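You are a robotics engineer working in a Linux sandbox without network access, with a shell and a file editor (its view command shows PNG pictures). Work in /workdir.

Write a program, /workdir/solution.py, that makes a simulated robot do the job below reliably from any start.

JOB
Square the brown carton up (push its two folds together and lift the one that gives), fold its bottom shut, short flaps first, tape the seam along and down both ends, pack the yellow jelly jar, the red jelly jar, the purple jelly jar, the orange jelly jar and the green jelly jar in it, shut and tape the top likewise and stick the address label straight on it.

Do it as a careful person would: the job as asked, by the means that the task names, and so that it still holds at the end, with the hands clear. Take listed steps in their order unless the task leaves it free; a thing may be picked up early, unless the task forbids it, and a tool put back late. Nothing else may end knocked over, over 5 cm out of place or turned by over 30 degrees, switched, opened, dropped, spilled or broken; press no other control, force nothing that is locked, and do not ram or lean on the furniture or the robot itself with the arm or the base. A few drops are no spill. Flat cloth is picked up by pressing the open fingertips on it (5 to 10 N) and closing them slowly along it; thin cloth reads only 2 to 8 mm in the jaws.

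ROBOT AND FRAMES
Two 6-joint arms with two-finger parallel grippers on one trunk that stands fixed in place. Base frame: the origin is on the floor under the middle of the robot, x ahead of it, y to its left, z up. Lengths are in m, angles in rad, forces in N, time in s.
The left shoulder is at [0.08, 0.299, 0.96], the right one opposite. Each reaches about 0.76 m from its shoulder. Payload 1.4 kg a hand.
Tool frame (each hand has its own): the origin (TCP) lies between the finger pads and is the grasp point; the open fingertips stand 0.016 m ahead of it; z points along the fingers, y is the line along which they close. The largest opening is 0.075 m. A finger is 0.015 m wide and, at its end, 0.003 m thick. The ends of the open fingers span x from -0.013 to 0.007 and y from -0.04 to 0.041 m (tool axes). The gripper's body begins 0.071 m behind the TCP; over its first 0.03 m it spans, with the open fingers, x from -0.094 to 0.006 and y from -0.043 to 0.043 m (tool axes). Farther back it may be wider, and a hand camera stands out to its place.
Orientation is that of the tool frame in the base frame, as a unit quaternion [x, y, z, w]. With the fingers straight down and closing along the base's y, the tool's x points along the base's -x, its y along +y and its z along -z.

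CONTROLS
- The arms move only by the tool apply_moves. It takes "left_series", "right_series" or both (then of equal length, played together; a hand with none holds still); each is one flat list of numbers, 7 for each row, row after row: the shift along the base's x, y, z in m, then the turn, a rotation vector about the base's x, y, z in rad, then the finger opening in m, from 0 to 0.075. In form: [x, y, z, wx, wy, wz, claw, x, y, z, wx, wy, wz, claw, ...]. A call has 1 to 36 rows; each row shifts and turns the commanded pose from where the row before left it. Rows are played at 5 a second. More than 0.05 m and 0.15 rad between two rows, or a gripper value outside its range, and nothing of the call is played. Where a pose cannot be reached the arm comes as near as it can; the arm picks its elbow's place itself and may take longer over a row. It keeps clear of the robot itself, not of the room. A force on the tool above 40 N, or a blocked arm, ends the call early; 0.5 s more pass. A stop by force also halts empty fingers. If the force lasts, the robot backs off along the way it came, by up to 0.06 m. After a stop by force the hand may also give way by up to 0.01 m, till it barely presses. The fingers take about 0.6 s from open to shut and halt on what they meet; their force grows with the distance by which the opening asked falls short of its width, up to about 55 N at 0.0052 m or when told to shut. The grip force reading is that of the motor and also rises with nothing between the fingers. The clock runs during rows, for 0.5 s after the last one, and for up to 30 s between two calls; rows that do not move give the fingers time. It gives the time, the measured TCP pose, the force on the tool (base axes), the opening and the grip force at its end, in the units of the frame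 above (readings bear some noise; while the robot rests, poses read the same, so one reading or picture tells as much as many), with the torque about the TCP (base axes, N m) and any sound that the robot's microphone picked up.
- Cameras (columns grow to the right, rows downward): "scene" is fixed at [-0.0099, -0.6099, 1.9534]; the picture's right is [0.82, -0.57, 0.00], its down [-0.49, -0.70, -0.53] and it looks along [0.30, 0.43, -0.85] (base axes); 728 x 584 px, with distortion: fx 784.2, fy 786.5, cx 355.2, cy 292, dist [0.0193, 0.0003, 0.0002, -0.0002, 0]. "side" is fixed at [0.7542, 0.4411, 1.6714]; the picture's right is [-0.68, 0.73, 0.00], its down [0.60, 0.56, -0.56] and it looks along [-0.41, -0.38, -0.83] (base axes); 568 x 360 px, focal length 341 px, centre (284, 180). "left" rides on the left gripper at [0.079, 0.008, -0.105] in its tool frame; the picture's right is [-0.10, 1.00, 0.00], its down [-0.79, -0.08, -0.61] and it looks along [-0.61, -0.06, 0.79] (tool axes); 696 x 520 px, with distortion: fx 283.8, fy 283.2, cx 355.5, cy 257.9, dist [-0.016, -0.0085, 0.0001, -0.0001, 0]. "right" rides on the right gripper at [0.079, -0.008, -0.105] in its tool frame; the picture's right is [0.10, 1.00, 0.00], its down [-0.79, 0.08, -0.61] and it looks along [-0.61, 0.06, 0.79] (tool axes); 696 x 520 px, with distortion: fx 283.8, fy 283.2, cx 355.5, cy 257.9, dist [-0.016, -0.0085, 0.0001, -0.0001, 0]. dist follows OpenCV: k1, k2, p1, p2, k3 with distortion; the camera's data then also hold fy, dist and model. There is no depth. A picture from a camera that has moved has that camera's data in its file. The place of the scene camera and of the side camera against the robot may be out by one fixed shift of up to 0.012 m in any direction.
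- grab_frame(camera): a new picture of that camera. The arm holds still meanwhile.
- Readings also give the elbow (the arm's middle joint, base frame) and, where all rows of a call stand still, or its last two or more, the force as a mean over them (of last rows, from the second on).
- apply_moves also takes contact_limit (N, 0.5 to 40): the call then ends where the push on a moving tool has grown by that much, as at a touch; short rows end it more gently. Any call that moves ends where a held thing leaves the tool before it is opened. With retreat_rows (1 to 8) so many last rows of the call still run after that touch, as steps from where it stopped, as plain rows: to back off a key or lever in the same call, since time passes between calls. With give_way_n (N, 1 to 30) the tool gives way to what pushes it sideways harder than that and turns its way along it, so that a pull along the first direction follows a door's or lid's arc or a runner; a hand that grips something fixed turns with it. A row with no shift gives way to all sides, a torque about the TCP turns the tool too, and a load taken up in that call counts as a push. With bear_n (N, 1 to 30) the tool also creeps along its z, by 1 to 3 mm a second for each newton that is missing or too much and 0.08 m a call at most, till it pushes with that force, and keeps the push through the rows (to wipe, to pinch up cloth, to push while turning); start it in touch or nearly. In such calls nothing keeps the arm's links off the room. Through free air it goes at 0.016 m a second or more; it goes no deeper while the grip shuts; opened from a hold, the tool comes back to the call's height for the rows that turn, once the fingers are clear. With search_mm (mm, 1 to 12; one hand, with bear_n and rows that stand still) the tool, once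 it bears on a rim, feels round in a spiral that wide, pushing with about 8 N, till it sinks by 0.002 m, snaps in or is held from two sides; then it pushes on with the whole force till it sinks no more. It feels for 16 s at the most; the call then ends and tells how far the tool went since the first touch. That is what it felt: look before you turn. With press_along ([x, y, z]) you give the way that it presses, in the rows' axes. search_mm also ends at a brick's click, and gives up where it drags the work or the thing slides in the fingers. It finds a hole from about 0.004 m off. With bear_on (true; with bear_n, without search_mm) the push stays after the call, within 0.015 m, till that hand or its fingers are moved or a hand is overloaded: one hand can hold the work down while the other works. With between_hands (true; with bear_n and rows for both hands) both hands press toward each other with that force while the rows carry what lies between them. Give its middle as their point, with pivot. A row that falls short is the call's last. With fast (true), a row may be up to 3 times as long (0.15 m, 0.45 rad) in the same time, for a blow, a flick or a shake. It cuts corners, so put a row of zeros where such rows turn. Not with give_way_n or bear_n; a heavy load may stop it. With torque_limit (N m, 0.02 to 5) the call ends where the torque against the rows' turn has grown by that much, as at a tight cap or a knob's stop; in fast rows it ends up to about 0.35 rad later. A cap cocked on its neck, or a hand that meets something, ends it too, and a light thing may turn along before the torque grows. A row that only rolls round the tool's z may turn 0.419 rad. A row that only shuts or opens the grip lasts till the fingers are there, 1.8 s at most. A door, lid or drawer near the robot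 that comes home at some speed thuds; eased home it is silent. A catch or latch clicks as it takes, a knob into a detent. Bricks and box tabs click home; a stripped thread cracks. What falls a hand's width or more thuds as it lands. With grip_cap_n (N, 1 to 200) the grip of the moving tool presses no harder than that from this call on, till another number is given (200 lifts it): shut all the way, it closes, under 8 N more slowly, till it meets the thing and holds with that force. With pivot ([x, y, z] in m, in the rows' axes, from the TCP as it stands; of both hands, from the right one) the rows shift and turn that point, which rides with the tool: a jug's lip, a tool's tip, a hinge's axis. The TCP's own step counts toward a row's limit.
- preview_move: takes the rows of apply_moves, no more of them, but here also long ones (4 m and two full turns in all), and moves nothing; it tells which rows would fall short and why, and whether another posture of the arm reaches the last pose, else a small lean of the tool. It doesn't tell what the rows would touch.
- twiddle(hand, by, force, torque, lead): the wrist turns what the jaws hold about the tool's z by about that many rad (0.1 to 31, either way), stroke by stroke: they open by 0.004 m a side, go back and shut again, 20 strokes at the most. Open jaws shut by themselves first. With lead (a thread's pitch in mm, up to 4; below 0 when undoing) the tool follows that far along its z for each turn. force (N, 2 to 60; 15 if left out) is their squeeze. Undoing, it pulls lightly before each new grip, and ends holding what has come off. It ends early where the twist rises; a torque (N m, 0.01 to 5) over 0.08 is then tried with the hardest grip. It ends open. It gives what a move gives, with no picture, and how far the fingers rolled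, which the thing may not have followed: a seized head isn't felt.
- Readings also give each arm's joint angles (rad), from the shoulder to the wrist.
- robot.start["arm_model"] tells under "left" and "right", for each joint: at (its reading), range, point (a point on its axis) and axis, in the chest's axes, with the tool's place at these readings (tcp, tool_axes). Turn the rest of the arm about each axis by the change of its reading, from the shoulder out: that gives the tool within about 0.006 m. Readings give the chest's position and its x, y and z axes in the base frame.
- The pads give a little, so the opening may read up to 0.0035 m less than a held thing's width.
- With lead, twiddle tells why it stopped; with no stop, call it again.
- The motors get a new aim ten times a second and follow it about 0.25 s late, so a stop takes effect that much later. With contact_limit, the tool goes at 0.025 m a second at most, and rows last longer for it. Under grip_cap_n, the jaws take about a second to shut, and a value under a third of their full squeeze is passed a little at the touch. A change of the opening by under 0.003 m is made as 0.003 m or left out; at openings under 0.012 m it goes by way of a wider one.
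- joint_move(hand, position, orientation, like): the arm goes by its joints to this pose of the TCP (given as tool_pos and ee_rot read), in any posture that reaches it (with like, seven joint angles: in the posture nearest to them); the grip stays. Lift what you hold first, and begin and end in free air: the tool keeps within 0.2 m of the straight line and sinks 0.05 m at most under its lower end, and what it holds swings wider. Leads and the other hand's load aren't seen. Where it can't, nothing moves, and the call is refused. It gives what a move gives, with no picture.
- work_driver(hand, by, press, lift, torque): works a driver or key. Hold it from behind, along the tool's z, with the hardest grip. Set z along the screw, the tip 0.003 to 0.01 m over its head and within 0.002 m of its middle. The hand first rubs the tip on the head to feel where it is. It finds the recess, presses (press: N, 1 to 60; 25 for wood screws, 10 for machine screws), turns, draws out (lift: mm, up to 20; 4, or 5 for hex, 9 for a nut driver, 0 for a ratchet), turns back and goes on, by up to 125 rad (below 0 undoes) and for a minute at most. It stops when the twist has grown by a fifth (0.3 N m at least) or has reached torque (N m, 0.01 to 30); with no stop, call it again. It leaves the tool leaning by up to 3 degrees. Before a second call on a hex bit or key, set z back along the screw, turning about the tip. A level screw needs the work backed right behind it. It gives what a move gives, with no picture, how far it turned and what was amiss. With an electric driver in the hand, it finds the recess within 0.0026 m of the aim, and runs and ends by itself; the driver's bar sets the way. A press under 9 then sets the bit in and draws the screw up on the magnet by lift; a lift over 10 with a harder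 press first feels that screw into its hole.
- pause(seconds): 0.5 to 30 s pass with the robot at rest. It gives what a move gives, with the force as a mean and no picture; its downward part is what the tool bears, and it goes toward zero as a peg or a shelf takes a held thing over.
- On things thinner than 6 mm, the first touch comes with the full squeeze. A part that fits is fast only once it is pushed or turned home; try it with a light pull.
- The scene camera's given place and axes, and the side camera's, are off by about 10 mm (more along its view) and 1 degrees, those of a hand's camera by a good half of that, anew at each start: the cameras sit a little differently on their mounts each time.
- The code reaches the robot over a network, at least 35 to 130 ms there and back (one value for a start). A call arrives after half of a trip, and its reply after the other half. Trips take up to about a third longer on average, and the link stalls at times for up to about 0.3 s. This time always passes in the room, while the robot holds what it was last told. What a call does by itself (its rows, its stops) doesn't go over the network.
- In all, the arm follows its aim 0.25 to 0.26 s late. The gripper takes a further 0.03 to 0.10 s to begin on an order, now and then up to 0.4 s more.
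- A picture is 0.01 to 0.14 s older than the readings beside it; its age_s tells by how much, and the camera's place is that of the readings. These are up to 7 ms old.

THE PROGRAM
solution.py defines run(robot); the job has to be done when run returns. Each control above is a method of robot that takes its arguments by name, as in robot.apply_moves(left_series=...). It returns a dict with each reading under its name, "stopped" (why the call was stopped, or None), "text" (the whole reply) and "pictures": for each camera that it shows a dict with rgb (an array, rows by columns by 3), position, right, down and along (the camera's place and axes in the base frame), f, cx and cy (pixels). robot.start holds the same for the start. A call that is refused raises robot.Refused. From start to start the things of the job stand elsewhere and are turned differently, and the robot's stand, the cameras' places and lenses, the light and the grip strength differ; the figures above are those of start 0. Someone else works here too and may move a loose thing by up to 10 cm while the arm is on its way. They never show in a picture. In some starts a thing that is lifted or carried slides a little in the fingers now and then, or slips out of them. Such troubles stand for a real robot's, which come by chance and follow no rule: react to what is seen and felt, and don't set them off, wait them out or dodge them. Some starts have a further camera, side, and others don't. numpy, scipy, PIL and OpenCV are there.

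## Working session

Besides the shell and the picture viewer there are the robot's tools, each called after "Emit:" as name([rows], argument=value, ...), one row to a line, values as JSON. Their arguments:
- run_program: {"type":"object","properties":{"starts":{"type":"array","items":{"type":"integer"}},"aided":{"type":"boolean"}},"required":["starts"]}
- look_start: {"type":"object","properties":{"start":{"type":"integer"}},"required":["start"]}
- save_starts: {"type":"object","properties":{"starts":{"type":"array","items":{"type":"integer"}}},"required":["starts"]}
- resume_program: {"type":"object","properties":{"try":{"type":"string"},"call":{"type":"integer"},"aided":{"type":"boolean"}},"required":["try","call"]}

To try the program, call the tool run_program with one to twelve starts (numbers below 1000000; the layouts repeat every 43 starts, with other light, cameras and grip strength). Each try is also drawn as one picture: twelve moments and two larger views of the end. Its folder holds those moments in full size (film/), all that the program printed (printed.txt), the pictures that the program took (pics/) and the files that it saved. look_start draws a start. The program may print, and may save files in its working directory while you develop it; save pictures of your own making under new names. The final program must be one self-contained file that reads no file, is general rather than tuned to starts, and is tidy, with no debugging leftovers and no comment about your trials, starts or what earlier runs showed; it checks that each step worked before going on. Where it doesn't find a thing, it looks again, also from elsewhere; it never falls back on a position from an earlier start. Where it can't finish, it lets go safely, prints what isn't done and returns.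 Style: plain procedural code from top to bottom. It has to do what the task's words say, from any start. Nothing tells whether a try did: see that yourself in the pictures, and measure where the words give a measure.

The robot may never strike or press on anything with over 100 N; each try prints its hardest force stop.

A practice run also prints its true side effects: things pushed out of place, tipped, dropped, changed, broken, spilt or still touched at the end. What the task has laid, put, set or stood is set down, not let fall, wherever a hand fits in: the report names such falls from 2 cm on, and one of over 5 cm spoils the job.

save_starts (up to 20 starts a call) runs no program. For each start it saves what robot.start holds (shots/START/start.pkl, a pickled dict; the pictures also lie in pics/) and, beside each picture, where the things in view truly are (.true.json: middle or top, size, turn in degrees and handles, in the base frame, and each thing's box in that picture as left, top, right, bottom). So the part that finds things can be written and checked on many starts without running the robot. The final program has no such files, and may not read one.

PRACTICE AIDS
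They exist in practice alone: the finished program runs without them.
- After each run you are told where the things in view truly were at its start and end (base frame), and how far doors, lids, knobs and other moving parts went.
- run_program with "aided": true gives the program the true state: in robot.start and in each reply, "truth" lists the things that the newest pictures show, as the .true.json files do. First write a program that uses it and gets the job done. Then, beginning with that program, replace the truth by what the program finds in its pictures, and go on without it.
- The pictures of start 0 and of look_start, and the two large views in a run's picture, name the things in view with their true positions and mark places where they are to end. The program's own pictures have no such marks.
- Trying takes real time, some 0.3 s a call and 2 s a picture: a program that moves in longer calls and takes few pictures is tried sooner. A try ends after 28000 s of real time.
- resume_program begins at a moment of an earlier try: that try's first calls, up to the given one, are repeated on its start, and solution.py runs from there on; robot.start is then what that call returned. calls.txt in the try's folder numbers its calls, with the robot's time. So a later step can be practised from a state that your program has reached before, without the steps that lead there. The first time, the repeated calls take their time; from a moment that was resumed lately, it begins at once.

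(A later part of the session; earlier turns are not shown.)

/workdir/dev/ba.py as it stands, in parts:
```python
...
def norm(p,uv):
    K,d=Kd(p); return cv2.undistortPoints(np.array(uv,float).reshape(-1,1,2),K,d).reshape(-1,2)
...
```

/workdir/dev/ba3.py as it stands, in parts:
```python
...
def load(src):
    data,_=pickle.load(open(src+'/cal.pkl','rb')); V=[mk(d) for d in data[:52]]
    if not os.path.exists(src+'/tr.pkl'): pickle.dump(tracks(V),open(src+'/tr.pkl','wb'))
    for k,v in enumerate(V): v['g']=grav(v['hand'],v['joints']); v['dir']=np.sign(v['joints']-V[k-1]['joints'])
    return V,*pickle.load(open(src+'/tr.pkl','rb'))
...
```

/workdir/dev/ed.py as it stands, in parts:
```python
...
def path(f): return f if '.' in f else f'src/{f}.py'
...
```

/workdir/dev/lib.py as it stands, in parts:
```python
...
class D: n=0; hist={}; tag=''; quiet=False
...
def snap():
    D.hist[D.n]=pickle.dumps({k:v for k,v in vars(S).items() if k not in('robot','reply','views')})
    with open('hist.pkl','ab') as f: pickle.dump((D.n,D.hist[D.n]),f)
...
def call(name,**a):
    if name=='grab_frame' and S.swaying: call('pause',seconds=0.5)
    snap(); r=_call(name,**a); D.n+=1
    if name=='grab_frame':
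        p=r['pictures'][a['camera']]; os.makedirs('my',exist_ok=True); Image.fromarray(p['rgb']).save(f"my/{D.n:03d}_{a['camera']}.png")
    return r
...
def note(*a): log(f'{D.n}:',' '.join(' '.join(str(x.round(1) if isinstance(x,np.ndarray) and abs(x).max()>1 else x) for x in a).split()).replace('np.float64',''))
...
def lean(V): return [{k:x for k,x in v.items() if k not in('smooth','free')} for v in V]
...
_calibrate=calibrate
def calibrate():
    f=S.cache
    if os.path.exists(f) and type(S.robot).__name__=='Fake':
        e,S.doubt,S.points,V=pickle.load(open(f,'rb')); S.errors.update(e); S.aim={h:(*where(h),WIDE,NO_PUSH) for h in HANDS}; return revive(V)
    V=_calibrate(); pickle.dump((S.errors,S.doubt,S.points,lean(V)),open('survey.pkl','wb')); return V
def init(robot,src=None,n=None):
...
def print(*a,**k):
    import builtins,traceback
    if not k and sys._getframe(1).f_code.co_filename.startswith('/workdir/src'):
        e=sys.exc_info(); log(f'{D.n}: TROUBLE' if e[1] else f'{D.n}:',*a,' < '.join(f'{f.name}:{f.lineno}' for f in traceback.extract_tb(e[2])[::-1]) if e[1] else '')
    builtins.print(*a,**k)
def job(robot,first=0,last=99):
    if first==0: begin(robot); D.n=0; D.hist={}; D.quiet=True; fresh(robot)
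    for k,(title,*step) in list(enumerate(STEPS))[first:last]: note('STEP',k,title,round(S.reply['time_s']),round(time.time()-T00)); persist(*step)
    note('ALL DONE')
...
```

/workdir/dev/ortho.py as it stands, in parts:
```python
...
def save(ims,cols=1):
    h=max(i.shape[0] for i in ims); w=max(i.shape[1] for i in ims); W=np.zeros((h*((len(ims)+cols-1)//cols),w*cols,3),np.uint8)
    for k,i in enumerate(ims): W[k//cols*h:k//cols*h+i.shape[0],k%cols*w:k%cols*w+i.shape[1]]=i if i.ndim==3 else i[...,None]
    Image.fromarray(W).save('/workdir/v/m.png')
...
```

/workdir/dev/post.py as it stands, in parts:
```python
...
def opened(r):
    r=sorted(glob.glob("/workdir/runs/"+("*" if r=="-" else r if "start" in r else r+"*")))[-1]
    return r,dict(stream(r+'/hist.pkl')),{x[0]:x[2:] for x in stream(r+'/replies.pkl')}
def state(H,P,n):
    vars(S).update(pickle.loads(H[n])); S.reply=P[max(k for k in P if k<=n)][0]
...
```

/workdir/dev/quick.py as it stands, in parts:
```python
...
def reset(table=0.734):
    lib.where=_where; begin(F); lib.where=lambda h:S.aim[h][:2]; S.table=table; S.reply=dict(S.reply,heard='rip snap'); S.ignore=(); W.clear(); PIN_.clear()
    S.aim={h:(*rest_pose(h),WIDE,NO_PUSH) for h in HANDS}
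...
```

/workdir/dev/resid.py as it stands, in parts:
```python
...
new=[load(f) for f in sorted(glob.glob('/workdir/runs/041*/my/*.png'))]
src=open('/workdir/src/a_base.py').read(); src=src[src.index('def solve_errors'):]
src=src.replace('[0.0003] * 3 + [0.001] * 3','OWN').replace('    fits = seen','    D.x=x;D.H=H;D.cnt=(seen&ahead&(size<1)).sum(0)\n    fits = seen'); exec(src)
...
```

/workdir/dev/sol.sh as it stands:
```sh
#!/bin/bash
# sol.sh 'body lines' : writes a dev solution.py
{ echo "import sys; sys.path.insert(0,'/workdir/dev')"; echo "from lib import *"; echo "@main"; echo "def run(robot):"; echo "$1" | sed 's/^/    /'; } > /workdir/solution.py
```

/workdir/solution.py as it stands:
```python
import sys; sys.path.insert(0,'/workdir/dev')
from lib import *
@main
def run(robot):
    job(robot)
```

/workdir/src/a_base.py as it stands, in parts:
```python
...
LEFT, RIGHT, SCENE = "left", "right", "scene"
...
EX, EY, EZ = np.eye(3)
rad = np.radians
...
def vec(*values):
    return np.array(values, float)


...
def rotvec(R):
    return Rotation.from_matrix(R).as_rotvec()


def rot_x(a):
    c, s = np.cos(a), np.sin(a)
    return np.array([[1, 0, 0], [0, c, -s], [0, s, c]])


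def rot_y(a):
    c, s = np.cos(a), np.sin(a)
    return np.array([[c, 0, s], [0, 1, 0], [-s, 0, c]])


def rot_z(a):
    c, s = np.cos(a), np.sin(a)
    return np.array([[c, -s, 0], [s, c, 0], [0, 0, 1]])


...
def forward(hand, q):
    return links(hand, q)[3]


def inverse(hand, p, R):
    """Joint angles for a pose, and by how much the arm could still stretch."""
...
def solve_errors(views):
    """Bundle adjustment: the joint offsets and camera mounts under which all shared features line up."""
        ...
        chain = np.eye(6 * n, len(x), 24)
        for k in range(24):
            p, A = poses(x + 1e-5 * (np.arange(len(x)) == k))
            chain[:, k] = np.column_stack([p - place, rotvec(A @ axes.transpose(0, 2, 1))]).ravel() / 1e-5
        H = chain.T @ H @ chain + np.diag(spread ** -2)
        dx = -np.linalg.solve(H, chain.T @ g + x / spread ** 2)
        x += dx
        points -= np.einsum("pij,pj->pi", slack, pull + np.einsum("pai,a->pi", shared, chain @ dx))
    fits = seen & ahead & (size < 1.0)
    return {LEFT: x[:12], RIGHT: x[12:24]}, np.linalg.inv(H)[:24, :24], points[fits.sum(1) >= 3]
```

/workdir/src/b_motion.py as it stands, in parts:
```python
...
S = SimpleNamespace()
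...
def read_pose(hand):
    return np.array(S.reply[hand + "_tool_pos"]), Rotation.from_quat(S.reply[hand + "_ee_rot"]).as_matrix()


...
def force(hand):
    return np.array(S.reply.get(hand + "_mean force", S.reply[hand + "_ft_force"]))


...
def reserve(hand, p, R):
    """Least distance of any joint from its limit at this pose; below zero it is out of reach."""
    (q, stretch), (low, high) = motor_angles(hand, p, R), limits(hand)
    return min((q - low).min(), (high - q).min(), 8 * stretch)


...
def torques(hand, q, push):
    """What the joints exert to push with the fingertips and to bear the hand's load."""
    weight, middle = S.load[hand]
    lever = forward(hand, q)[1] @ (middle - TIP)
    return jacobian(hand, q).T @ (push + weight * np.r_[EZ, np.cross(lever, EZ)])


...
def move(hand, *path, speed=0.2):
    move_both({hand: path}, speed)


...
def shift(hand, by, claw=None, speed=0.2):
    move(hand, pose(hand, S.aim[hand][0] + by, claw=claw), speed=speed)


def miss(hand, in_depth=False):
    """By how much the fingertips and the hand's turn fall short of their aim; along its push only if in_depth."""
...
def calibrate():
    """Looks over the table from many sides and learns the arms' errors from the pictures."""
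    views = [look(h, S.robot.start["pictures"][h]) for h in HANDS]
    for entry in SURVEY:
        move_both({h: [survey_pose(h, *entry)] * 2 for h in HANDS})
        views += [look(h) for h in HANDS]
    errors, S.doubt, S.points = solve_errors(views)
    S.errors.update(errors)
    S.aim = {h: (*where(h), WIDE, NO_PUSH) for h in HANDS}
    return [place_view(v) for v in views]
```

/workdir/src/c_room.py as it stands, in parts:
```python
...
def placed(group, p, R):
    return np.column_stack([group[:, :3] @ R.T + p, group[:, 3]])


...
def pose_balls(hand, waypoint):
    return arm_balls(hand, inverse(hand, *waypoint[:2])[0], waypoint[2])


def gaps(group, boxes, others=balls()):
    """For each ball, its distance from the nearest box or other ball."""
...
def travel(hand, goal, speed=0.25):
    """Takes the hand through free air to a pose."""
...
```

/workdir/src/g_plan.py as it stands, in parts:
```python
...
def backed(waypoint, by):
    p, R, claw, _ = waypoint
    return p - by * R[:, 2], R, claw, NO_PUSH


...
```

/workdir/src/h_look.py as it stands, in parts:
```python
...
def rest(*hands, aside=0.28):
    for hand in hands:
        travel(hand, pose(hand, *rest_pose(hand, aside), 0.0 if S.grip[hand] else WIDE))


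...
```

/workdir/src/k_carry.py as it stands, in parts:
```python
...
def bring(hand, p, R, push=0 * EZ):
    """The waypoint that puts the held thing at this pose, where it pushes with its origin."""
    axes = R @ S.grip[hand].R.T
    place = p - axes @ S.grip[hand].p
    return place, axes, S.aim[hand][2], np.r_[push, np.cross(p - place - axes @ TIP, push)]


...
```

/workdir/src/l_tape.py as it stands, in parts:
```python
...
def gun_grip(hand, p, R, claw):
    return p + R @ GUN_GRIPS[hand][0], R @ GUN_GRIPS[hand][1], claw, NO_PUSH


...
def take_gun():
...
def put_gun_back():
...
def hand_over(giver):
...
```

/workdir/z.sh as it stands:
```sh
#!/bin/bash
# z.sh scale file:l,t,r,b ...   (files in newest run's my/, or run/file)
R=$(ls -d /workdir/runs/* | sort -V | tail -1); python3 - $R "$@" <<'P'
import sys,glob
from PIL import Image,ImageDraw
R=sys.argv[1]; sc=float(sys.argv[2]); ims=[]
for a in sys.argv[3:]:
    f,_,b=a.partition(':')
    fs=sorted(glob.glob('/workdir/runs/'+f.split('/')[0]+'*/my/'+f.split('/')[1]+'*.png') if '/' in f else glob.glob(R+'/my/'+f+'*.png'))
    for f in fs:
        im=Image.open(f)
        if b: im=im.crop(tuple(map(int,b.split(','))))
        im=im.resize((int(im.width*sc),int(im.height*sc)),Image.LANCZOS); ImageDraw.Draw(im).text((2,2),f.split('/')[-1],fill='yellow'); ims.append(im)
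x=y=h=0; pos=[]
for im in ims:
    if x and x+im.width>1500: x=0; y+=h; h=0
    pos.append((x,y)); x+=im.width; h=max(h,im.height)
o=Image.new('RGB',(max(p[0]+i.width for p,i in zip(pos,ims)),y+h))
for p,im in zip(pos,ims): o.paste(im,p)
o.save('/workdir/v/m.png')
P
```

```bash
cd /workdir; cat dev/quick.py | head -80; python3 - <<'E'
import sys; sys.path.insert(0,'/workdir/dev')
from post import *
r,H,P=opened('124_start0'); state(H,P,302)
S.errors[LEFT]*=0; S.errors[RIGHT]*=0
def give(hand,p,R):
    g=gun_grip(hand,p,R,0.06); S.load[hand]=(3.7,(p+R@BODIES[GUN][2]-g[0])@g[1]); S.trim[hand]=np.zeros(6)
    q=inverse(hand,*g[:2])[0]; dq=torques(hand,q,NO_PUSH)/STIFFNESS
    a,b=forward(hand,q),forward(hand,q+dq)
    return np.degrees(q).round(),np.degrees(dq).round(1),round(np.linalg.norm(a[0]-b[0])*1000),round(np.degrees(np.linalg.norm(rotvec(a[1]@b[1].T))),1)
for h in HANDS: print(h,give(h,*HANDOVER))
q=rad([-42,-2,140.2,-49.2,-29.9,86.7]); p,R=forward(LEFT,q); A=R@GUN_GRIPS[LEFT][1].T; print('old',give(LEFT,p-A@GUN_GRIPS[LEFT][0],A))
E
```

```text
"teleporting stand-in: checks only the waypoints. quick(body) -> {function.hand: [reserve, robot gap, table gap, things gap]}"
import sys,os; os.makedirs('/tmp/dry/my',exist_ok=True); os.chdir('/tmp/dry')
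sys.path.insert(0,'/workdir/dev'); import lib; from lib import *
class F: start=pickle.load(open('/workdir/shots/17/start.pkl','rb'))
W={}
def record(h,w,r):
    f=sys._getframe(2)
    while f.f_code.co_name in('move','move_both','push_with','shift','<listcomp>','together','ease','close','roll','fold','unfold','set_down','let_go_of_flap','pinch_flap','travel'): f=f.f_back
    g=pose_balls(h,w); m=W.setdefault(f.f_code.co_name[:14]+'.'+h[0],[9]*5)
    for j,x in enumerate((r if r<-1e-6 else reserve(h,*w[:2]),gaps(g,ROBOT_BOXES).min(),gaps(g,[slab(S.table)]).min(),gaps(g,thing_boxes(*S.ignore)).min(),gaps(g,[],other_arm(h)).min())): m[j]=min(m[j],x)
def move_both(paths,speed=0,**k):
    S.heard+='rip'
    for h,p in paths.items():
        for w in p:
            if w is not S.aim[h]: w0=w; w=lib.reachable(h,w); record(h,w,-np.linalg.norm(rotvec(w[1]@w0[1].T)))
            S.aim[h]=w
def travel(h,w,**k): move_both({h:[lib.reachable(h,w) if S.grip[h] and S.grip[h].name in JARS else w]})
no=lambda *a,**k:None; PIN_=set()
for k,v in dict(move_both=move_both,travel=travel,where=lambda h:S.aim[h][:2],settle=no,see_carton=lambda *a:0,note=no,holds=lambda *a:True,holds_flap=lambda h:h in PIN_,whiteness=lambda v,p,R:float(p[2]>0.83),tape_missing=lambda h:lib.look_from(h,*END_VIEW[h]) and False,see_gun=no,see_thing=lambda *a:True,look=no,
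                follow_carton=lambda v,b,*a:(b,0.7+b.skew*1e-3),tsum=no,herr=no,terr=no).items(): setattr(lib,k,v)
_pin=lib.pin_lip; lib.pin_lip=lambda *a:_pin(*a) or True
_where=where; _close,_letgo,_check=lib.close,lib.let_go_of_flap,lib.check_flap
def close(h):
    _close(h)
    if sys._getframe(1).f_code.co_name=='pinch_flap': PIN_.add(h)
lib.close=close; lib.let_go_of_flap=lambda h:(PIN_.discard(h),_letgo(h)); lib.check_flap=lambda h:PIN_.add(h); lib.tip_in=lambda b,h:(S.aim[h][0]+S.aim[h][1]@TIP-b.middle)@b.axes; lib.miss=lambda *a:np.zeros(6); lib.force=lambda h:0*EZ; S.views=[]
def reset(table=0.734):
    lib.where=_where; begin(F); lib.where=lambda h:S.aim[h][:2]; S.table=table; S.reply=dict(S.reply,heard='rip snap'); S.ignore=(); W.clear(); PIN_.clear()
    S.aim={h:(*rest_pose(h),WIDE,NO_PUSH) for h in HANDS}
def report(r=-0.04,R=-0.01,T=-0.002,B=0.0,O=-0.005):
    return ' '.join(f"{f}[{'r%.2f '%m[0]*int(m[0]<r)}{'R%.0f '%(m[1]*1e3)*int(m[1]<R)}{'T%.0f '%(m[2]*1e3)*int(m[2]<T)}{'B%.0f '%(m[3]*1e3)*int(m[3]<B)}{'O%.0f'%(m[4]*1e3)*int(m[4]<O and f[:5]!='hand_')}]".replace(' ]',']') for f,m in W.items() if m[0]<r or m[1]<R or m[2]<T or m[3]<B or m[4]<O and f[:5]!='hand_')
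def run(code): exec(code,vars(lib))
left (array([-41., -15., 105.,   8., -20.,  39.]), array([-0. , -1.2, -1.3, -5.6,  0.1,  2.3]), 44, np.float64(9.2))
right (array([21., 18., 73., 55., 61., 88.]), array([ 0. , -1.2, -1. , -2.6,  3. , -0.5]), 24, np.float64(6.0))
old (array([-42.,  -2., 140., -49., -30.,  87.]), array([ 0. , -1.4, -1.4, -6.7, -0. ,  3.6]), 52, np.float64(11.7))
```

```bash
cd /workdir; cat > dev/ho.py <<'E'
import sys; sys.path.insert(0,'/workdir/dev')
from quick import *
import lib
reset()
def give(hand,p,R):
    g=gun_grip(hand,p,R,0.06); S.load[hand]=(3.7,(p+R@BODIES[GUN][2]-g[0])@g[1]); S.trim[hand]=np.zeros(6)
    q=inverse(hand,*g[:2])[0]; dq=torques(hand,q,NO_PUSH)/STIFFNESS; S.load[hand]=NO_LOAD
    a,b=forward(hand,q),forward(hand,q+dq)
    return np.degrees(q).round(),np.degrees(dq).round(1),np.linalg.norm(a[0]-b[0])*1000,np.degrees(np.linalg.norm(rotvec(a[1]@b[1].T)))
def ho(x):
    A=rot_z(rad(x[3]))@rot_y(rad(x[4]))@rot_x(rad(90+x[5])); return vec(*x[:3])-A@(-0.22,0.0335,0),A
def rate(x,show=False):
    p,R=ho(x); G={h:gun_grip(h,p,R,0.06) for h in HANDS}
    res=min(reserve(h,*w[:2]) for h in HANDS for w in (G[h],backed(G[h],0.08)))
    B={h:pose_balls(h,G[h]) for h in HANDS}; gun=placed(GUN_BALLS,p,R)
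    rob=min(gaps(g,ROBOT_BOXES).min() for g in (*B.values(),gun))
    link=min(gaps(B[h][:LINK_BALLS],[],np.vstack([B[OTHER[h]],gun])).min() for h in HANDS)
    low=min((g[:,2]-g[:,3]).min() for g in (*B.values(),gun)); far=(gun[:,0]+gun[:,3]).max()
    gv=[give(h,p,R) for h in HANDS]
    if show: print(np.round(x,3),'res %.2f rob %.3f link %.3f low %.3f far %.2f'%(res,rob,link,low,far),*[f'\n    {g[0]} {g[1]} {g[2]:.0f}mm {g[3]:.1f}deg' for g in gv])
    return max(g[2]+2*g[3] for g in gv)+300*max(0,0.25-res)+2000*(max(0,0.05-rob)+max(0,0.07-link)+max(0,0.97-low)+max(0,far-0.62))
if __name__=='__main__':
    rate([0.37,0,1.19,22,54,0],True)
    from scipy.optimize import minimize
    rng=np.random.default_rng(1); out=[]
    sc=vec(.05,.05,.05,20,20,20)
    c=[vec(rng.uniform(.25,.45),rng.uniform(-.1,.15),rng.uniform(1.05,1.35),rng.uniform(-50,50),rng.uniform(-100,110),rng.uniform(-50,50)) for _ in range(2500)]
    c.sort(key=rate)
    for x in c[:8]:
        r=minimize(lambda u:rate(x+u*sc),np.zeros(6),method='Nelder-Mead',options=dict(maxfev=350,initial_simplex=np.vstack([np.zeros(6),0.5*np.eye(6)]))); out.append((r.fun,x+r.x*sc))
    for f,x in sorted(out,key=lambda o:o[0]): print(round(f),end=' '); rate(x,True)
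E
time python3 dev/ho.py
```

```text
[ 0.37  0.    1.19 22.   54.    0.  ] res 0.03 rob 0.085 link 0.101 low 0.979 far 0.52 
    [-41. -15. 105.   8. -20.  39.] [-0.  -1.2 -1.3 -5.6  0.1  2.3] 44mm 9.2deg 
    [21. 18. 73. 55. 61. 88.] [ 0.  -1.2 -1.  -2.6  3.  -0.5] 24mm 6.0deg
41 [ 0.318  0.144  1.182 46.889 19.535 -1.285] res 0.25 rob 0.053 link 0.095 low 0.977 far 0.48 
    [-53. -46. 134.   4.  20.  70.] [-0.  -0.6 -1.1 -4.   0.2  3.4] 30mm 5.7deg 
    [41. 35. 58. 24. 66. 82.] [ 0.  -1.5 -1.1 -3.6  1.7 -0.6] 28mm 6.9deg
42 [ 0.26   0.132  1.211 32.901 39.409 -8.186] res 0.25 rob 0.050 link 0.112 low 0.970 far 0.43 
    [-61. -52. 125.  18.  17.  50.] [-0.  -0.6 -1.1 -4.4  0.   2.9] 30mm 6.0deg 
    [45. 22. 62. 47. 51. 89.] [ 0.  -1.4 -1.1 -3.8  2.  -0.5] 28mm 7.0deg
43 [  0.303   0.131   1.224  42.085  -7.232 -10.104] res 0.25 rob 0.050 link 0.106 low 0.973 far 0.49 
    [-56. -49. 144. -16.  17.  99.] [ 0.  -0.6 -1.2 -4.  -0.9  3.5] 31mm 5.9deg 
    [41. 24. 66. 10. 60. 70.] [-0.  -1.5 -1.2 -4.2  0.6 -0.5] 29mm 7.3deg
47 [ 0.259  0.092  1.19  34.541 59.876  1.21 ] res 0.27 rob 0.050 link 0.105 low 0.970 far 0.38 
    [-54. -42. 116.  26.   3.  30.] [-0.  -0.7 -1.2 -4.8  0.3  2. ] 33mm 6.9deg 
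    [ 41.  13.  80.  46.  56. 102.] [ 0.  -1.2 -1.  -3.   2.6 -0.4] 25mm 6.2deg
52 [  0.378   0.007   1.153  33.51    1.014 -19.989] res 0.25 rob 0.050 link 0.111 low 0.998 far 0.59 
    [-54.  -4. 143. -69.   8.  88.] [-0.  -1.1 -1.1 -4.6 -1.4  3.4] 37mm 7.3deg 
    [23. 23. 68. 42. 63. 41.] [-0.  -1.3 -1.  -3.1  2.6 -0.5] 24mm 6.5deg
56 [  0.383  -0.003   1.106  28.767  18.195 -16.93 ] res 0.25 rob 0.051 link 0.112 low 0.989 far 0.59 
    [-54.  -4. 143. -62.   7.  70.] [ 0.  -1.1 -1.2 -5.1 -0.9  3.3] 40mm 7.8deg 
    [21. 25. 74. 45. 61. 47.] [ 0.  -1.3 -1.  -2.7  3.1 -0.5] 24mm 6.3deg
57 [  0.371   0.077   1.179 -10.617  51.977 -25.974] res 0.25 rob 0.094 link 0.105 low 0.970 far 0.54 
    [-17. -23. 129. -29. -56.  23.] [ 0.  -1.1 -1.4 -5.6  0.5  2.2] 37mm 10.0deg 
    [ 34.  20.  64.  55.  33. 103.] [ 0.  -1.3 -1.1 -3.8  1.5 -0.4] 29mm 6.6deg
57 [  0.354   0.09    1.177  -8.606  51.025 -26.617] res 0.25 rob 0.089 link 0.105 low 0.970 far 0.52 
    [-16. -29. 134. -28. -54.  23.] [-0.  -1.  -1.4 -5.8  0.5  2.2] 37mm 10.1deg 
    [ 36.  20.  64.  55.  33. 102.] [-0.  -1.3 -1.1 -3.8  1.4 -0.4] 29mm 6.6deg
real	0m10.972s
user	0m11.121s
sys	0m0.040s
```

```bash
cd /workdir; cp -r src src_127; find runs -mindepth 2 -maxdepth 2 \( -name my -o -name film -o -name pics \) -not -path 'runs/124_start0/*' -exec rm -rf {} +; find runs -name '*.pkl' -not -path 'runs/124_*' -delete; find runs -name '*.png' -not -path 'runs/124_start0/*' -delete; du -sh runs cache shots .; grep -n "cache\|runs/" dev/dry.py dev/allq.py dev/retrack.py dev/layouts.py | head -20; ls -la cache | head -8; ls cache | wc -l
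```

```text
117M	runs
146M	cache
254M	shots
7.5M	.
dev/allq.py:5:NAMES=pickle.load(open('/workdir/cache/jarnames.pk','rb'))
total 148772
drwxr-xr-x  2 agent agent     4096 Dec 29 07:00 .
drwxr-xr-x 11 agent agent     4096 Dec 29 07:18 ..
-rw-r--r--  1 agent agent 21751160 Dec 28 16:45 00af5ecc.pkl
-rw-r--r--  1 agent agent    11556 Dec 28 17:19 00af5ecc.pkl2
-rw-r--r--  1 agent agent 21753176 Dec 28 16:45 14d2981c.pkl
-rw-r--r--  1 agent agent 21749480 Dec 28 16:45 1ef1369d.pkl
-rw-r--r--  1 agent agent 21749792 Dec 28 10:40 28463ddb.pkl
12
```

```bash
cd /workdir; python3 - <<'E'
import re
s=open('dev/lib.py').read()
s=s.replace("""if k not in('robot','reply','views')})""","""if k not in('robot','reply','views','points','doubt')})""")
s=s.replace("""Image.fromarray(p['rgb']).save(f"my/{D.n:03d}_{a['camera']}.png")""","""Image.fromarray(p['rgb']).save(f"my/{D.n:03d}_{a['camera']}.jpg",quality=93,subsampling=0)""")
s=s.replace("V=_calibrate(); pickle.dump((S.errors,S.doubt,S.points,lean(V)),open('survey.pkl','wb')); return V","return _calibrate()")
s=s.replace("e,S.doubt,S.points,V=pickle.load","e,_,_,V=pickle.load")
open('dev/lib.py','w').write(s)
s=open('z.sh').read().replace("'*.png'","'*.jpg'"); open('z.sh','w').write(s)
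s=open('src/a_base.py').read()
s=s.replace("""    fits = seen & ahead & (size < 1.0)
    return {LEFT: x[:12], RIGHT: x[12:24]}, np.linalg.inv(H)[:24, :24], points[fits.sum(1) >= 3]
""","""    return {LEFT: x[:12], RIGHT: x[12:24]}
""")
open('src/a_base.py','w').write(s)
s=open('src/b_motion.py').read()
s=s.replace("""    errors, S.doubt, S.points = solve_errors(views)
    S.errors.update(errors)
""","""    S.errors.update(solve_errors(views))
""")
open('src/b_motion.py','w').write(s)
E
grep -n "S.points\|S.doubt" src/*.py dev/*.py | head; grep -n "png" dev/retrack.py dev/dry.py
cat > dev/exp1.py <<'E'
import lib; from lib import *
def ho(x):
    A=rot_z(rad(x[3]))@rot_y(rad(x[4]))@rot_x(rad(90+x[5])); return vec(*x[:3])-A@(-0.22,0.0335,0),A
def err(h,tag):
    p,R=read_pose(h); c=S.command[h]
    note(tag,h,'dp',round(np.linalg.norm(c[0]-p)*1000),'rot',round(np.degrees(np.linalg.norm(rotvec(c[1]@R.T))),1),'dq',np.degrees(inverse(h,*c)[0]-S.joints[h]),'q',np.degrees(S.joints[h]).round(),'F',S.reply[h+'_ft_force'],'T',S.reply[h+'_torque'],'miss',miss(h)[:3]*1000)
def probe(h,goal,tag):
    try:
        travel(h,goal); err(h,tag+' arrived'); move(h,*[S.aim[h]]*8); err(h,tag+' still')
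        shift(h,0.02*EZ,speed=0.02); err(h,tag+' up'); move(h,*[S.aim[h]]*8); err(h,tag+' still')
    except Trouble as t: note(tag,'TROUBLE',t)
def exp(robot):
    job(robot,0,1); take_gun()
    C=dict(A=[0.318,0.144,1.182,46.9,19.5,-1.3],B=[0.34,0.11,1.18,42,25,-3],now=[0.37,0,1.19,22,54,0],C=[0.371,0.077,1.179,-10.6,52,-26],D=[0.38,0,1.1,20,10,0],E=[0.44,0.05,1.12,40,10,0])
    for k in 'AB':
        lib.HANDOVER=ho(C[k])
        try:
            hand_over(RIGHT); err(LEFT,k+' took'); rest(RIGHT)
            if k=='A':
                for j in C: probe(LEFT,bring(LEFT,*ho(C[j])),j)
            hand_over(LEFT); err(RIGHT,k+' took'); rest(LEFT); probe(RIGHT,bring(RIGHT,*ho(C[k])),k)
        except Trouble as t: note(k,'TROUBLE',t)
    put_gun_back()
E
dev/sol.sh "import exp1; exp1.exp(robot)"; cat dev/dry.py | head -60
```

```text
dev/data.py:12:    S.errors,S.doubt,S.points,S.views=pickle.load(open(surveys()[s],'rb')); return revive(S.views)
dev/retrack.py:8:        f=r+'/my/'+os.path.basename(f); v=pickle.load(open(f+'.pkl','rb')); v['rgb']=np.array(Image.open(f+'.png')); V.append(v)
dev/retrack.py:10:def draw(V,outs,name='/workdir/v/m.png',scale=0.7):
dev/retrack.py:22:        f=glob.glob(f'{r}/my/{n:03d}_*.png')[0][:-4]; v=pickle.load(open(f+'.pkl','rb')); v['rgb']=np.array(Image.open(f+'.png')); V.append(v)
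"dry run of solution.py on a kinematic stand-in: catches reach problems and typos"
import sys,os,pickle,glob,shutil,re
os.makedirs('/tmp/dry/my',exist_ok=True); os.chdir('/tmp/dry'); [os.remove(f) for f in glob.glob('*.*')]
sys.path.insert(0,'/workdir/dev'); import lib; from lib import *
class Fake:
    class Refused(Exception): pass
    def __init__(s,n):
        s.start=pickle.load(open(f'/workdir/shots/{n}/start.pkl','rb')); s.r=dict(s.start); s.t=0; s.pics=s.start['pictures']; s.r.pop('pictures'); s.r['truth']=[]; s.r['stopped']=None; s.r['heard']='rip'
    def sync(s):
        for h in HANDS:
            p,R=S.command[h]; q=inverse(h,p,R)[0]
            if S.aim[h][3].any() or S.load[h][0]: q=q-torques(h,q,S.aim[h][3])/STIFFNESS
            k=SIDE[h]; p,R=forward(h,q)
            s.r[h+'_joint angles']=[-k*q[0],q[1],0,q[2],q[3],k*q[4]+np.pi/2,-k*q[5]]; s.r[h+'_tool_pos']=p.tolist(); s.r[h+'_ee_rot']=Rotation.from_matrix(R).as_quat().tolist(); s.r[h+'_opening']=S.aim[h][2]; S.joints[h]=q
        S.reply=s.r
    def apply_moves(s,**k): s.r['time_s']+=0.5+max(len(v) for n,v in k.items() if 'series' in n)/35; return s.r
    def joint_move(s,**k): return s.r
    def pause(s,**k): return s.r
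    def grab_frame(s,camera): return {**s.r,'pictures':{camera:s.pics[camera]}}
F=Fake(os.environ.get("START",17)); _p=lib._play; W={}
def _play(rows,**k):
    fn=[f.function for f in inspect.stack(0)[2:] if f.function not in('move','move_both','push_with','shift','settle','play')][0]
    for h,v in rows.items():
        for i in list(range(0,len(v),3))+[len(v)-1]:
            o=rows[OTHER[h]][i] if OTHER[h] in rows else S.aim[OTHER[h]]; g=pose_balls(h,v[i])
            m=W.setdefault((fn,h[0]),[9]*4)
            for j,x in enumerate((reserve(h,*v[i][:2]),gaps(g,ROBOT_BOXES).min(),gaps(g,[],pose_balls(OTHER[h],o)).min(),gaps(g,thing_boxes()+(carton_boxes() if os.environ.get('CB') else [])).min())): m[j]=min(m[j],x)
    r=_p(rows,**k); F.sync(); return r
lib._play=_play; _i=lib.init
def init(*a,**k): _i(*a,**k); F.sync()
lib.init=init
def _c(name,**a): S.heard+='rip'; return getattr(F,name)(**a)
lib._call=_c
lib.call=lib._call; lib.S.swaying=False; lib.snap=lambda:None
lib.follow_carton=lambda v,b,*a:(b,0.7+b.skew*1e-3); _pin=lib.pin_lip; lib.pin_lip=lambda *a:_pin(*a) or True
lib.see_carton=lambda *a,**k:0; lib.see_thing=lambda *a,**k:True; lib.tape_missing=lambda h:lib.look_from(h,*END_VIEW[h]) and False; lib.see_gun=lambda h:None; lib.S.views=[]; lib.whiteness=lambda v,p,R:float(p[2]>0.83); lib.holds=lambda h,a,b:S.aim[h][2]<0.01 and (b>0.01 or sys._getframe(2).f_code.co_name not in ("busy","fold_shut","fold_short_flaps") or S.box.under<45 and (h==RIGHT or S.box.flaps[2]<5))
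def report(): return ' '.join(f"{f}.{h}[{'r%.2f '%m[0]*int(m[0]<0.15)}{'R%.0f '%(m[1]*1e3)*int(m[1]<0)}{'O%.0f '%(m[2]*1e3)*int(m[2]<0)}{'B%.0f'%(m[3]*1e3)*int(m[3]<0.003)}]" for (f,h),m in W.items() if m[0]<0.15 or min(m[1:3])<0 or m[3]<0.003)
if __name__=='__main__':
    g={}; exec(open(sys.argv[1] if len(sys.argv)>1 else '/workdir/solution.py').read(),g); g['run'](F)
    t=open('log.txt').read() if os.path.exists('log.txt') else ''
    print(t if os.environ.get('V') else '\n'.join([l for l in t.split('\n') if '!' in l or 'FAIL' in l or l[:3]=='end'][-6:])); print(report())
```

```bash
cd /workdir; sed -i "s/\.png')); V/.jpg')); V/g; s/_\*\.png/_*.jpg/" dev/retrack.py; grep -n "jpg" dev/retrack.py | wc -l; timeout 300 python3 dev/dry.py | tail -5; cat /tmp/dry/log.txt | grep -v "^#" | cut -c1-200 | tail -22
```

```text
2
end 0 148
close.r[O-17 B-13] hand_over.l[O-17 ] close.l[O-17 ] hand_over.r[r0.14 O-17 ] set_down.r[B-12]
0: C still left dp 37 rot 10.6 dq [ 0. -1.1 -1.4 -5.8 0.9 2.5] q [-18. -24. 124. -24. -58. 21.] F [0.0, 0.3, 0.6] T [0.01, 0.0, -0.02] miss [1. 0.5 1.9]
0: D arrived left dp 50 rot 10.5 dq [ 0. -1.2 -1.4 -6.3 -0.3 3.5] q [-47. -14. 140. -35. -16. 79.] F [0.0, 0.3, 0.6] T [0.01, 0.0, -0.02] miss [-0.859 -0.858 -0.047]
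0: D still left dp 50 rot 10.5 dq [-0. -1.2 -1.4 -6.3 -0.3 3.5] q [-47. -14. 140. -35. -16. 79.] F [0.0, 0.3, 0.6] T [0.01, 0.0, -0.02] miss [-0.859 -0.858 -0.047]
0: D up left dp 51 rot 10.5 dq [ 0. -1.2 -1.4 -6.3 -0.3 3.5] q [-47. -16. 136. -30. -16. 79.] F [0.0, 0.3, 0.6] T [0.01, 0.0, -0.02] miss [-0.859 -0.862 -0.095]
0: D still left dp 51 rot 10.5 dq [ 0. -1.2 -1.4 -6.3 -0.3 3.5] q [-47. -16. 136. -30. -16. 79.] F [0.0, 0.3, 0.6] T [0.01, 0.0, -0.02] miss [-0.859 -0.862 -0.095]
0: E arrived left dp 46 rot 8.7 dq [ 0. -1.2 -1.3 -5.5 -0.4 3.5] q [-43. -10. 132. -31. 0. 79.] F [0.0, 0.3, 0.6] T [0.01, 0.0, -0.02] miss [-0.7 -1.5 -0. ]
0: E still left dp 46 rot 8.7 dq [ 0. -1.2 -1.3 -5.5 -0.4 3.5] q [-43. -10. 132. -31. 0. 79.] F [0.0, 0.3, 0.6] T [0.01, 0.0, -0.02] miss [-0.7 -1.5 -0. ]
0: E up left dp 46 rot 8.7 dq [-0. -1.2 -1.3 -5.5 -0.4 3.5] q [-43. -12. 128. -26. 0. 79.] F [0.0, 0.3, 0.6] T [0.01, 0.0, -0.02] miss [-0.7 -1.5 -0.1]
0: E still left dp 46 rot 8.7 dq [-0. -1.2 -1.3 -5.5 -0.4 3.5] q [-43. -12. 128. -26. 0. 79.] F [0.0, 0.3, 0.6] T [0.01, 0.0, -0.02] miss [-0.7 -1.5 -0.1]
0: A took right dp 27 rot 6.9 dq [-0. -1.5 -1.1 -3.6 1.6 -0.6] q [39. 35. 56. 30. 65. 85.] F [0.7, 0.0, 0.2] T [0.03, -0.02, 0.0] miss [ 0.898 0.527 -0.623]
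0: A arrived right dp 27 rot 6.9 dq [-0. -1.5 -1.1 -3.6 1.6 -0.6] q [39. 34. 57. 30. 65. 86.] F [0.7, 0.0, 0.2] T [0.03, -0.02, 0.0] miss [ 0.91 0.524 -0.607]
0: A still right dp 27 rot 6.9 dq [-0. -1.5 -1.1 -3.6 1.6 -0.6] q [39. 34. 57. 30. 65. 86.] F [0.7, 0.0, 0.2] T [0.03, -0.02, 0.0] miss [ 0.91 0.524 -0.607]
0: A up right dp 27 rot 6.9 dq [ 0. -1.5 -1.1 -3.6 1.6 -0.6] q [39. 36. 50. 35. 65. 86.] F [0.7, 0.0, 0.2] T [0.03, -0.02, 0.0] miss [ 0.923 0.536 -0.65 ]
0: A still right dp 27 rot 6.9 dq [ 0. -1.5 -1.1 -3.6 1.6 -0.6] q [39. 36. 50. 35. 65. 86.] F [0.7, 0.0, 0.2] T [0.03, -0.02, 0.0] miss [ 0.923 0.536 -0.65 ]
0: B took left dp 37 rot 7.1 dq [ 0. -0.8 -1.3 -4.9 -0.4 3.3] q [-51. -39. 131. -1. 11. 63.] F [0.0, 0.3, 0.6] T [0.01, 0.0, -0.02] miss [-0.6 -1.5 0.5]
0: B took right dp 26 rot 6.6 dq [-0. -1.4 -1. -3.3 2.3 -0.6] q [34. 34. 55. 43. 64. 80.] F [0.7, 0.0, 0.2] T [0.03, -0.02, 0.0] miss [ 0.669 0.306 -0.52 ]
0: B arrived right dp 26 rot 6.7 dq [-0. -1.4 -1. -3.3 2.2 -0.6] q [34. 33. 56. 42. 64. 80.] F [0.7, 0.0, 0.2] T [0.03, -0.02, 0.0] miss [ 0.682 0.306 -0.507]
0: B still right dp 26 rot 6.7 dq [-0. -1.4 -1. -3.3 2.2 -0.6] q [34. 33. 56. 42. 64. 80.] F [0.7, 0.0, 0.2] T [0.03, -0.02, 0.0] miss [ 0.682 0.306 -0.507]
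0: B up right dp 26 rot 6.6 dq [ 0. -1.4 -1. -3.3 2.2 -0.6] q [34. 35. 48. 48. 64. 80.] F [0.7, 0.0, 0.2] T [0.03, -0.02, 0.0] miss [ 0.694 0.315 -0.547]
0: B still right dp 26 rot 6.6 dq [ 0. -1.4 -1. -3.3 2.2 -0.6] q [34. 35. 48. 48. 64. 80.] F [0.7, 0.0, 0.2] T [0.03, -0.02, 0.0] miss [ 0.694 0.315 -0.547]
0: down [ 0.812 -0.099 0.277] [0.7 0. 0.2]
end 0 148
```

Emit:
run_program(starts=[53,59], aided=true)

```text
start 53: the program ran to its end; ended at 95 s after 55 calls; force stops 0; side effects: pc gun is still touched; picture: runs/128_start53/film.png
truly, at the start (base frame, m): brown carton middle [0.465, 0.047, 0.742], turned -96.0 degrees; jelly jar middle [0.398, 0.305, 0.772], turned -22.0 degrees; brown carton inside top [0.421, 0.052, 0.818], turned -96.0 degrees; jelly jar middle [0.511, 0.502, 0.772], turned 117.0 degrees; jelly jar middle [0.392, 0.499, 0.772], turned -81.0 degrees; jelly jar middle [0.561, -0.433, 0.772], turned -18.0 degrees; jelly jar middle [0.432, -0.482, 0.772], turned -1.0 degrees; address label middle [0.584, 0.342, 0.815], turned -86.0 degrees; brown carton right bottom flap middle [0.362, -0.129, 0.744], turned to -0.0 degrees (shut 90.0, open 0.0); red tape gun middle [0.563, -0.27, 0.769], turned -4.0 degrees; brown carton right wall middle [0.447, -0.137, 0.744], turned to 2.0 degrees (shut 90.0, open 0.0); brown carton back bottom flap middle [0.362, -0.093, 0.751], turned to 0.0 degrees (shut 90.0, open 0.0); brown carton back wall middle [0.45, -0.102, 0.751], turned to 178.0 degrees (shut 90.0, open 0.0); parcel twine middle [0.66, -0.44, 0.778], turned -90.0 degrees; brown carton back top flap middle [0.539, -0.111, 0.751], turned to 0.0 degrees (shut 90.0, open 0.0); label feeder middle [0.61,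 0.343, 0.777], turned -86.0 degrees
truly, at the end (base frame, m): brown carton middle [0.465, 0.047, 0.742], turned -96.0 degrees; jelly jar middle [0.398, 0.305, 0.772], turned -22.0 degrees; brown carton inside top [0.421, 0.052, 0.818], turned -96.0 degrees; jelly jar middle [0.511, 0.502, 0.772], turned 117.0 degrees; jelly jar middle [0.392, 0.499, 0.772], turned -81.0 degrees; jelly jar middle [0.561, -0.433, 0.772], turned -18.0 degrees; jelly jar middle [0.432, -0.482, 0.772], turned -1.0 degrees; address label middle [0.584, 0.342, 0.815], turned -86.0 degrees; red tape gun middle [0.389, 0.195, 1.145], turned 46.0 degrees; brown carton left bottom flap middle [0.384, 0.091, 0.748], turned to 0.0 degrees (shut 90.0, open 0.0); brown carton front bottom flap middle [0.377, 0.056, 0.742], turned to 0.0 degrees (shut 90.0, open 0.0); brown carton left wall middle [0.469, 0.082, 0.748], turned to 2.0 degrees (shut 90.0, open 0.0)
truly, parts that move: brown carton right bottom flap turns from 90 (shut) to 0 (open) degrees: -0 at the start, -0 to -0 on the way, -0 at the end; brown carton right wall turns from 90 (shut) to 0 (open) degrees: 2 at the start, 2 to 2 on the way, 2 at the end; brown carton back bottom flap turns from 90 (shut) to 0 (open) degrees: 0 at the start, 0 to 0 on the way, 0 at the end; brown carton back wall turns from 90 (shut) to 0 (open) degrees: 178 at the start, 178 to 178 on the way, 178 at the end; brown carton back top flap turns from 90 (shut) to 0 (open) degrees: 0 at the start, 0 to 0 on the way, 0 at the end; brown carton left bottom flap turns from 90 (shut) to 0 (open) degrees: 0 at the start, 0 to 0 on the way, 0 at the end; brown carton right top flap turns from 90 (shut) to 0 (open) degrees: -0 at the start, -0 to -0 on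 the way, -0 at the end; brown carton left wall turns from 90 (shut) to 0 (open) degrees: 2 at the start, 2 to 2 on the way, 2 at the end

start 59: the program ran to its end; ended at 225 s after 120 calls; force stops 0; side effects: none; picture: runs/128_start59/film.png
truly, at the start (base frame, m): brown carton middle [0.492, 0.057, 0.742], turned -64.0 degrees; jelly jar middle [0.482, 0.541, 0.772], turned -118.0 degrees; brown carton inside top [0.452, 0.037, 0.818], turned -64.0 degrees; jelly jar middle [0.416, 0.315, 0.772], turned 5.0 degrees; jelly jar middle [0.423, 0.429, 0.772], turned -1.0 degrees; jelly jar middle [0.408, -0.508, 0.772], turned 69.0 degrees; jelly jar middle [0.522, -0.468, 0.772], turned -83.0 degrees; address label middle [0.553, 0.332, 0.815], turned -123.0 degrees; red tape gun middle [0.556, -0.276, 0.769], turned 12.0 degrees; brown carton right bottom flap middle [0.497, -0.146, 0.744], turned to -0.0 degrees (shut 90.0, open 0.0); brown carton back bottom flap middle [0.478, -0.117, 0.751], turned to 0.0 degrees (shut 90.0, open 0.0); parcel twine middle [0.66, -0.49, 0.778], turned -90.0 degrees
truly, at the end (base frame, m): brown carton middle [0.492, 0.057, 0.742], turned -64.0 degrees; jelly jar middle [0.482, 0.541, 0.772], turned -118.0 degrees; brown carton inside top [0.452, 0.037, 0.818], turned -64.0 degrees; jelly jar middle [0.416, 0.315, 0.772], turned 5.0 degrees; jelly jar middle [0.423, 0.429, 0.772], turned -1.0 degrees; jelly jar middle [0.408, -0.508, 0.772], turned 69.0 degrees; jelly jar middle [0.522, -0.468, 0.772], turned -83.0 degrees; address label middle [0.553, 0.332, 0.815], turned -123.0 degrees; red tape gun middle [0.556, -0.277, 0.769], turned 13.0 degrees; brown carton right bottom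 flap middle [0.497, -0.146, 0.744], turned to -0.0 degrees (shut 90.0, open 0.0); brown carton back bottom flap middle [0.478, -0.117, 0.751], turned to 0.0 degrees (shut 90.0, open 0.0); brown carton right wall middle [0.574, -0.109, 0.744], turned to 2.0 degrees (shut 90.0, open 0.0); brown carton back wall middle [0.558, -0.077, 0.751], turned to 178.0 degrees (shut 90.0, open 0.0); parcel twine middle [0.66, -0.49, 0.778], turned -90.0 degrees; brown carton back top flap middle [0.638, -0.038, 0.751], turned to -0.0 degrees (shut 90.0, open 0.0); brown carton front bottom flap middle [0.412, 0.018, 0.742], turned to 0.0 degrees (shut 90.0, open 0.0)
truly, parts that move: brown carton right bottom flap turns from 90 (shut) to 0 (open) degrees: -0 at the start, -0 to -0 on the way, -0 at the end; brown carton back bottom flap turns from 90 (shut) to 0 (open) degrees: 0 at the start, 0 to 0 on the way, 0 at the end; brown carton left wall turns from 90 (shut) to 0 (open) degrees: 2 at the start, 2 to 2 on the way, 2 at the end; brown carton left bottom flap turns from 90 (shut) to 0 (open) degrees: 0 at the start, 0 to 0 on the way, 0 at the end; brown carton left top flap turns from 90 (shut) to 0 (open) degrees: 0 at the start, 0 to 0 on the way, 0 at the end; brown carton front top flap turns from 90 (shut) to 0 (open) degrees: 0 at the start, 0 to 0 on the way, 0 at the end; brown carton front bottom flap turns from 90 (shut) to 0 (open) degrees: 0 at the start, 0 to 0 on the way, 0 at the end; brown carton back wall turns from 90 (shut) to 0 (open) degrees: 178 at the start, 178 to 178 on the way, 178 at the end
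```

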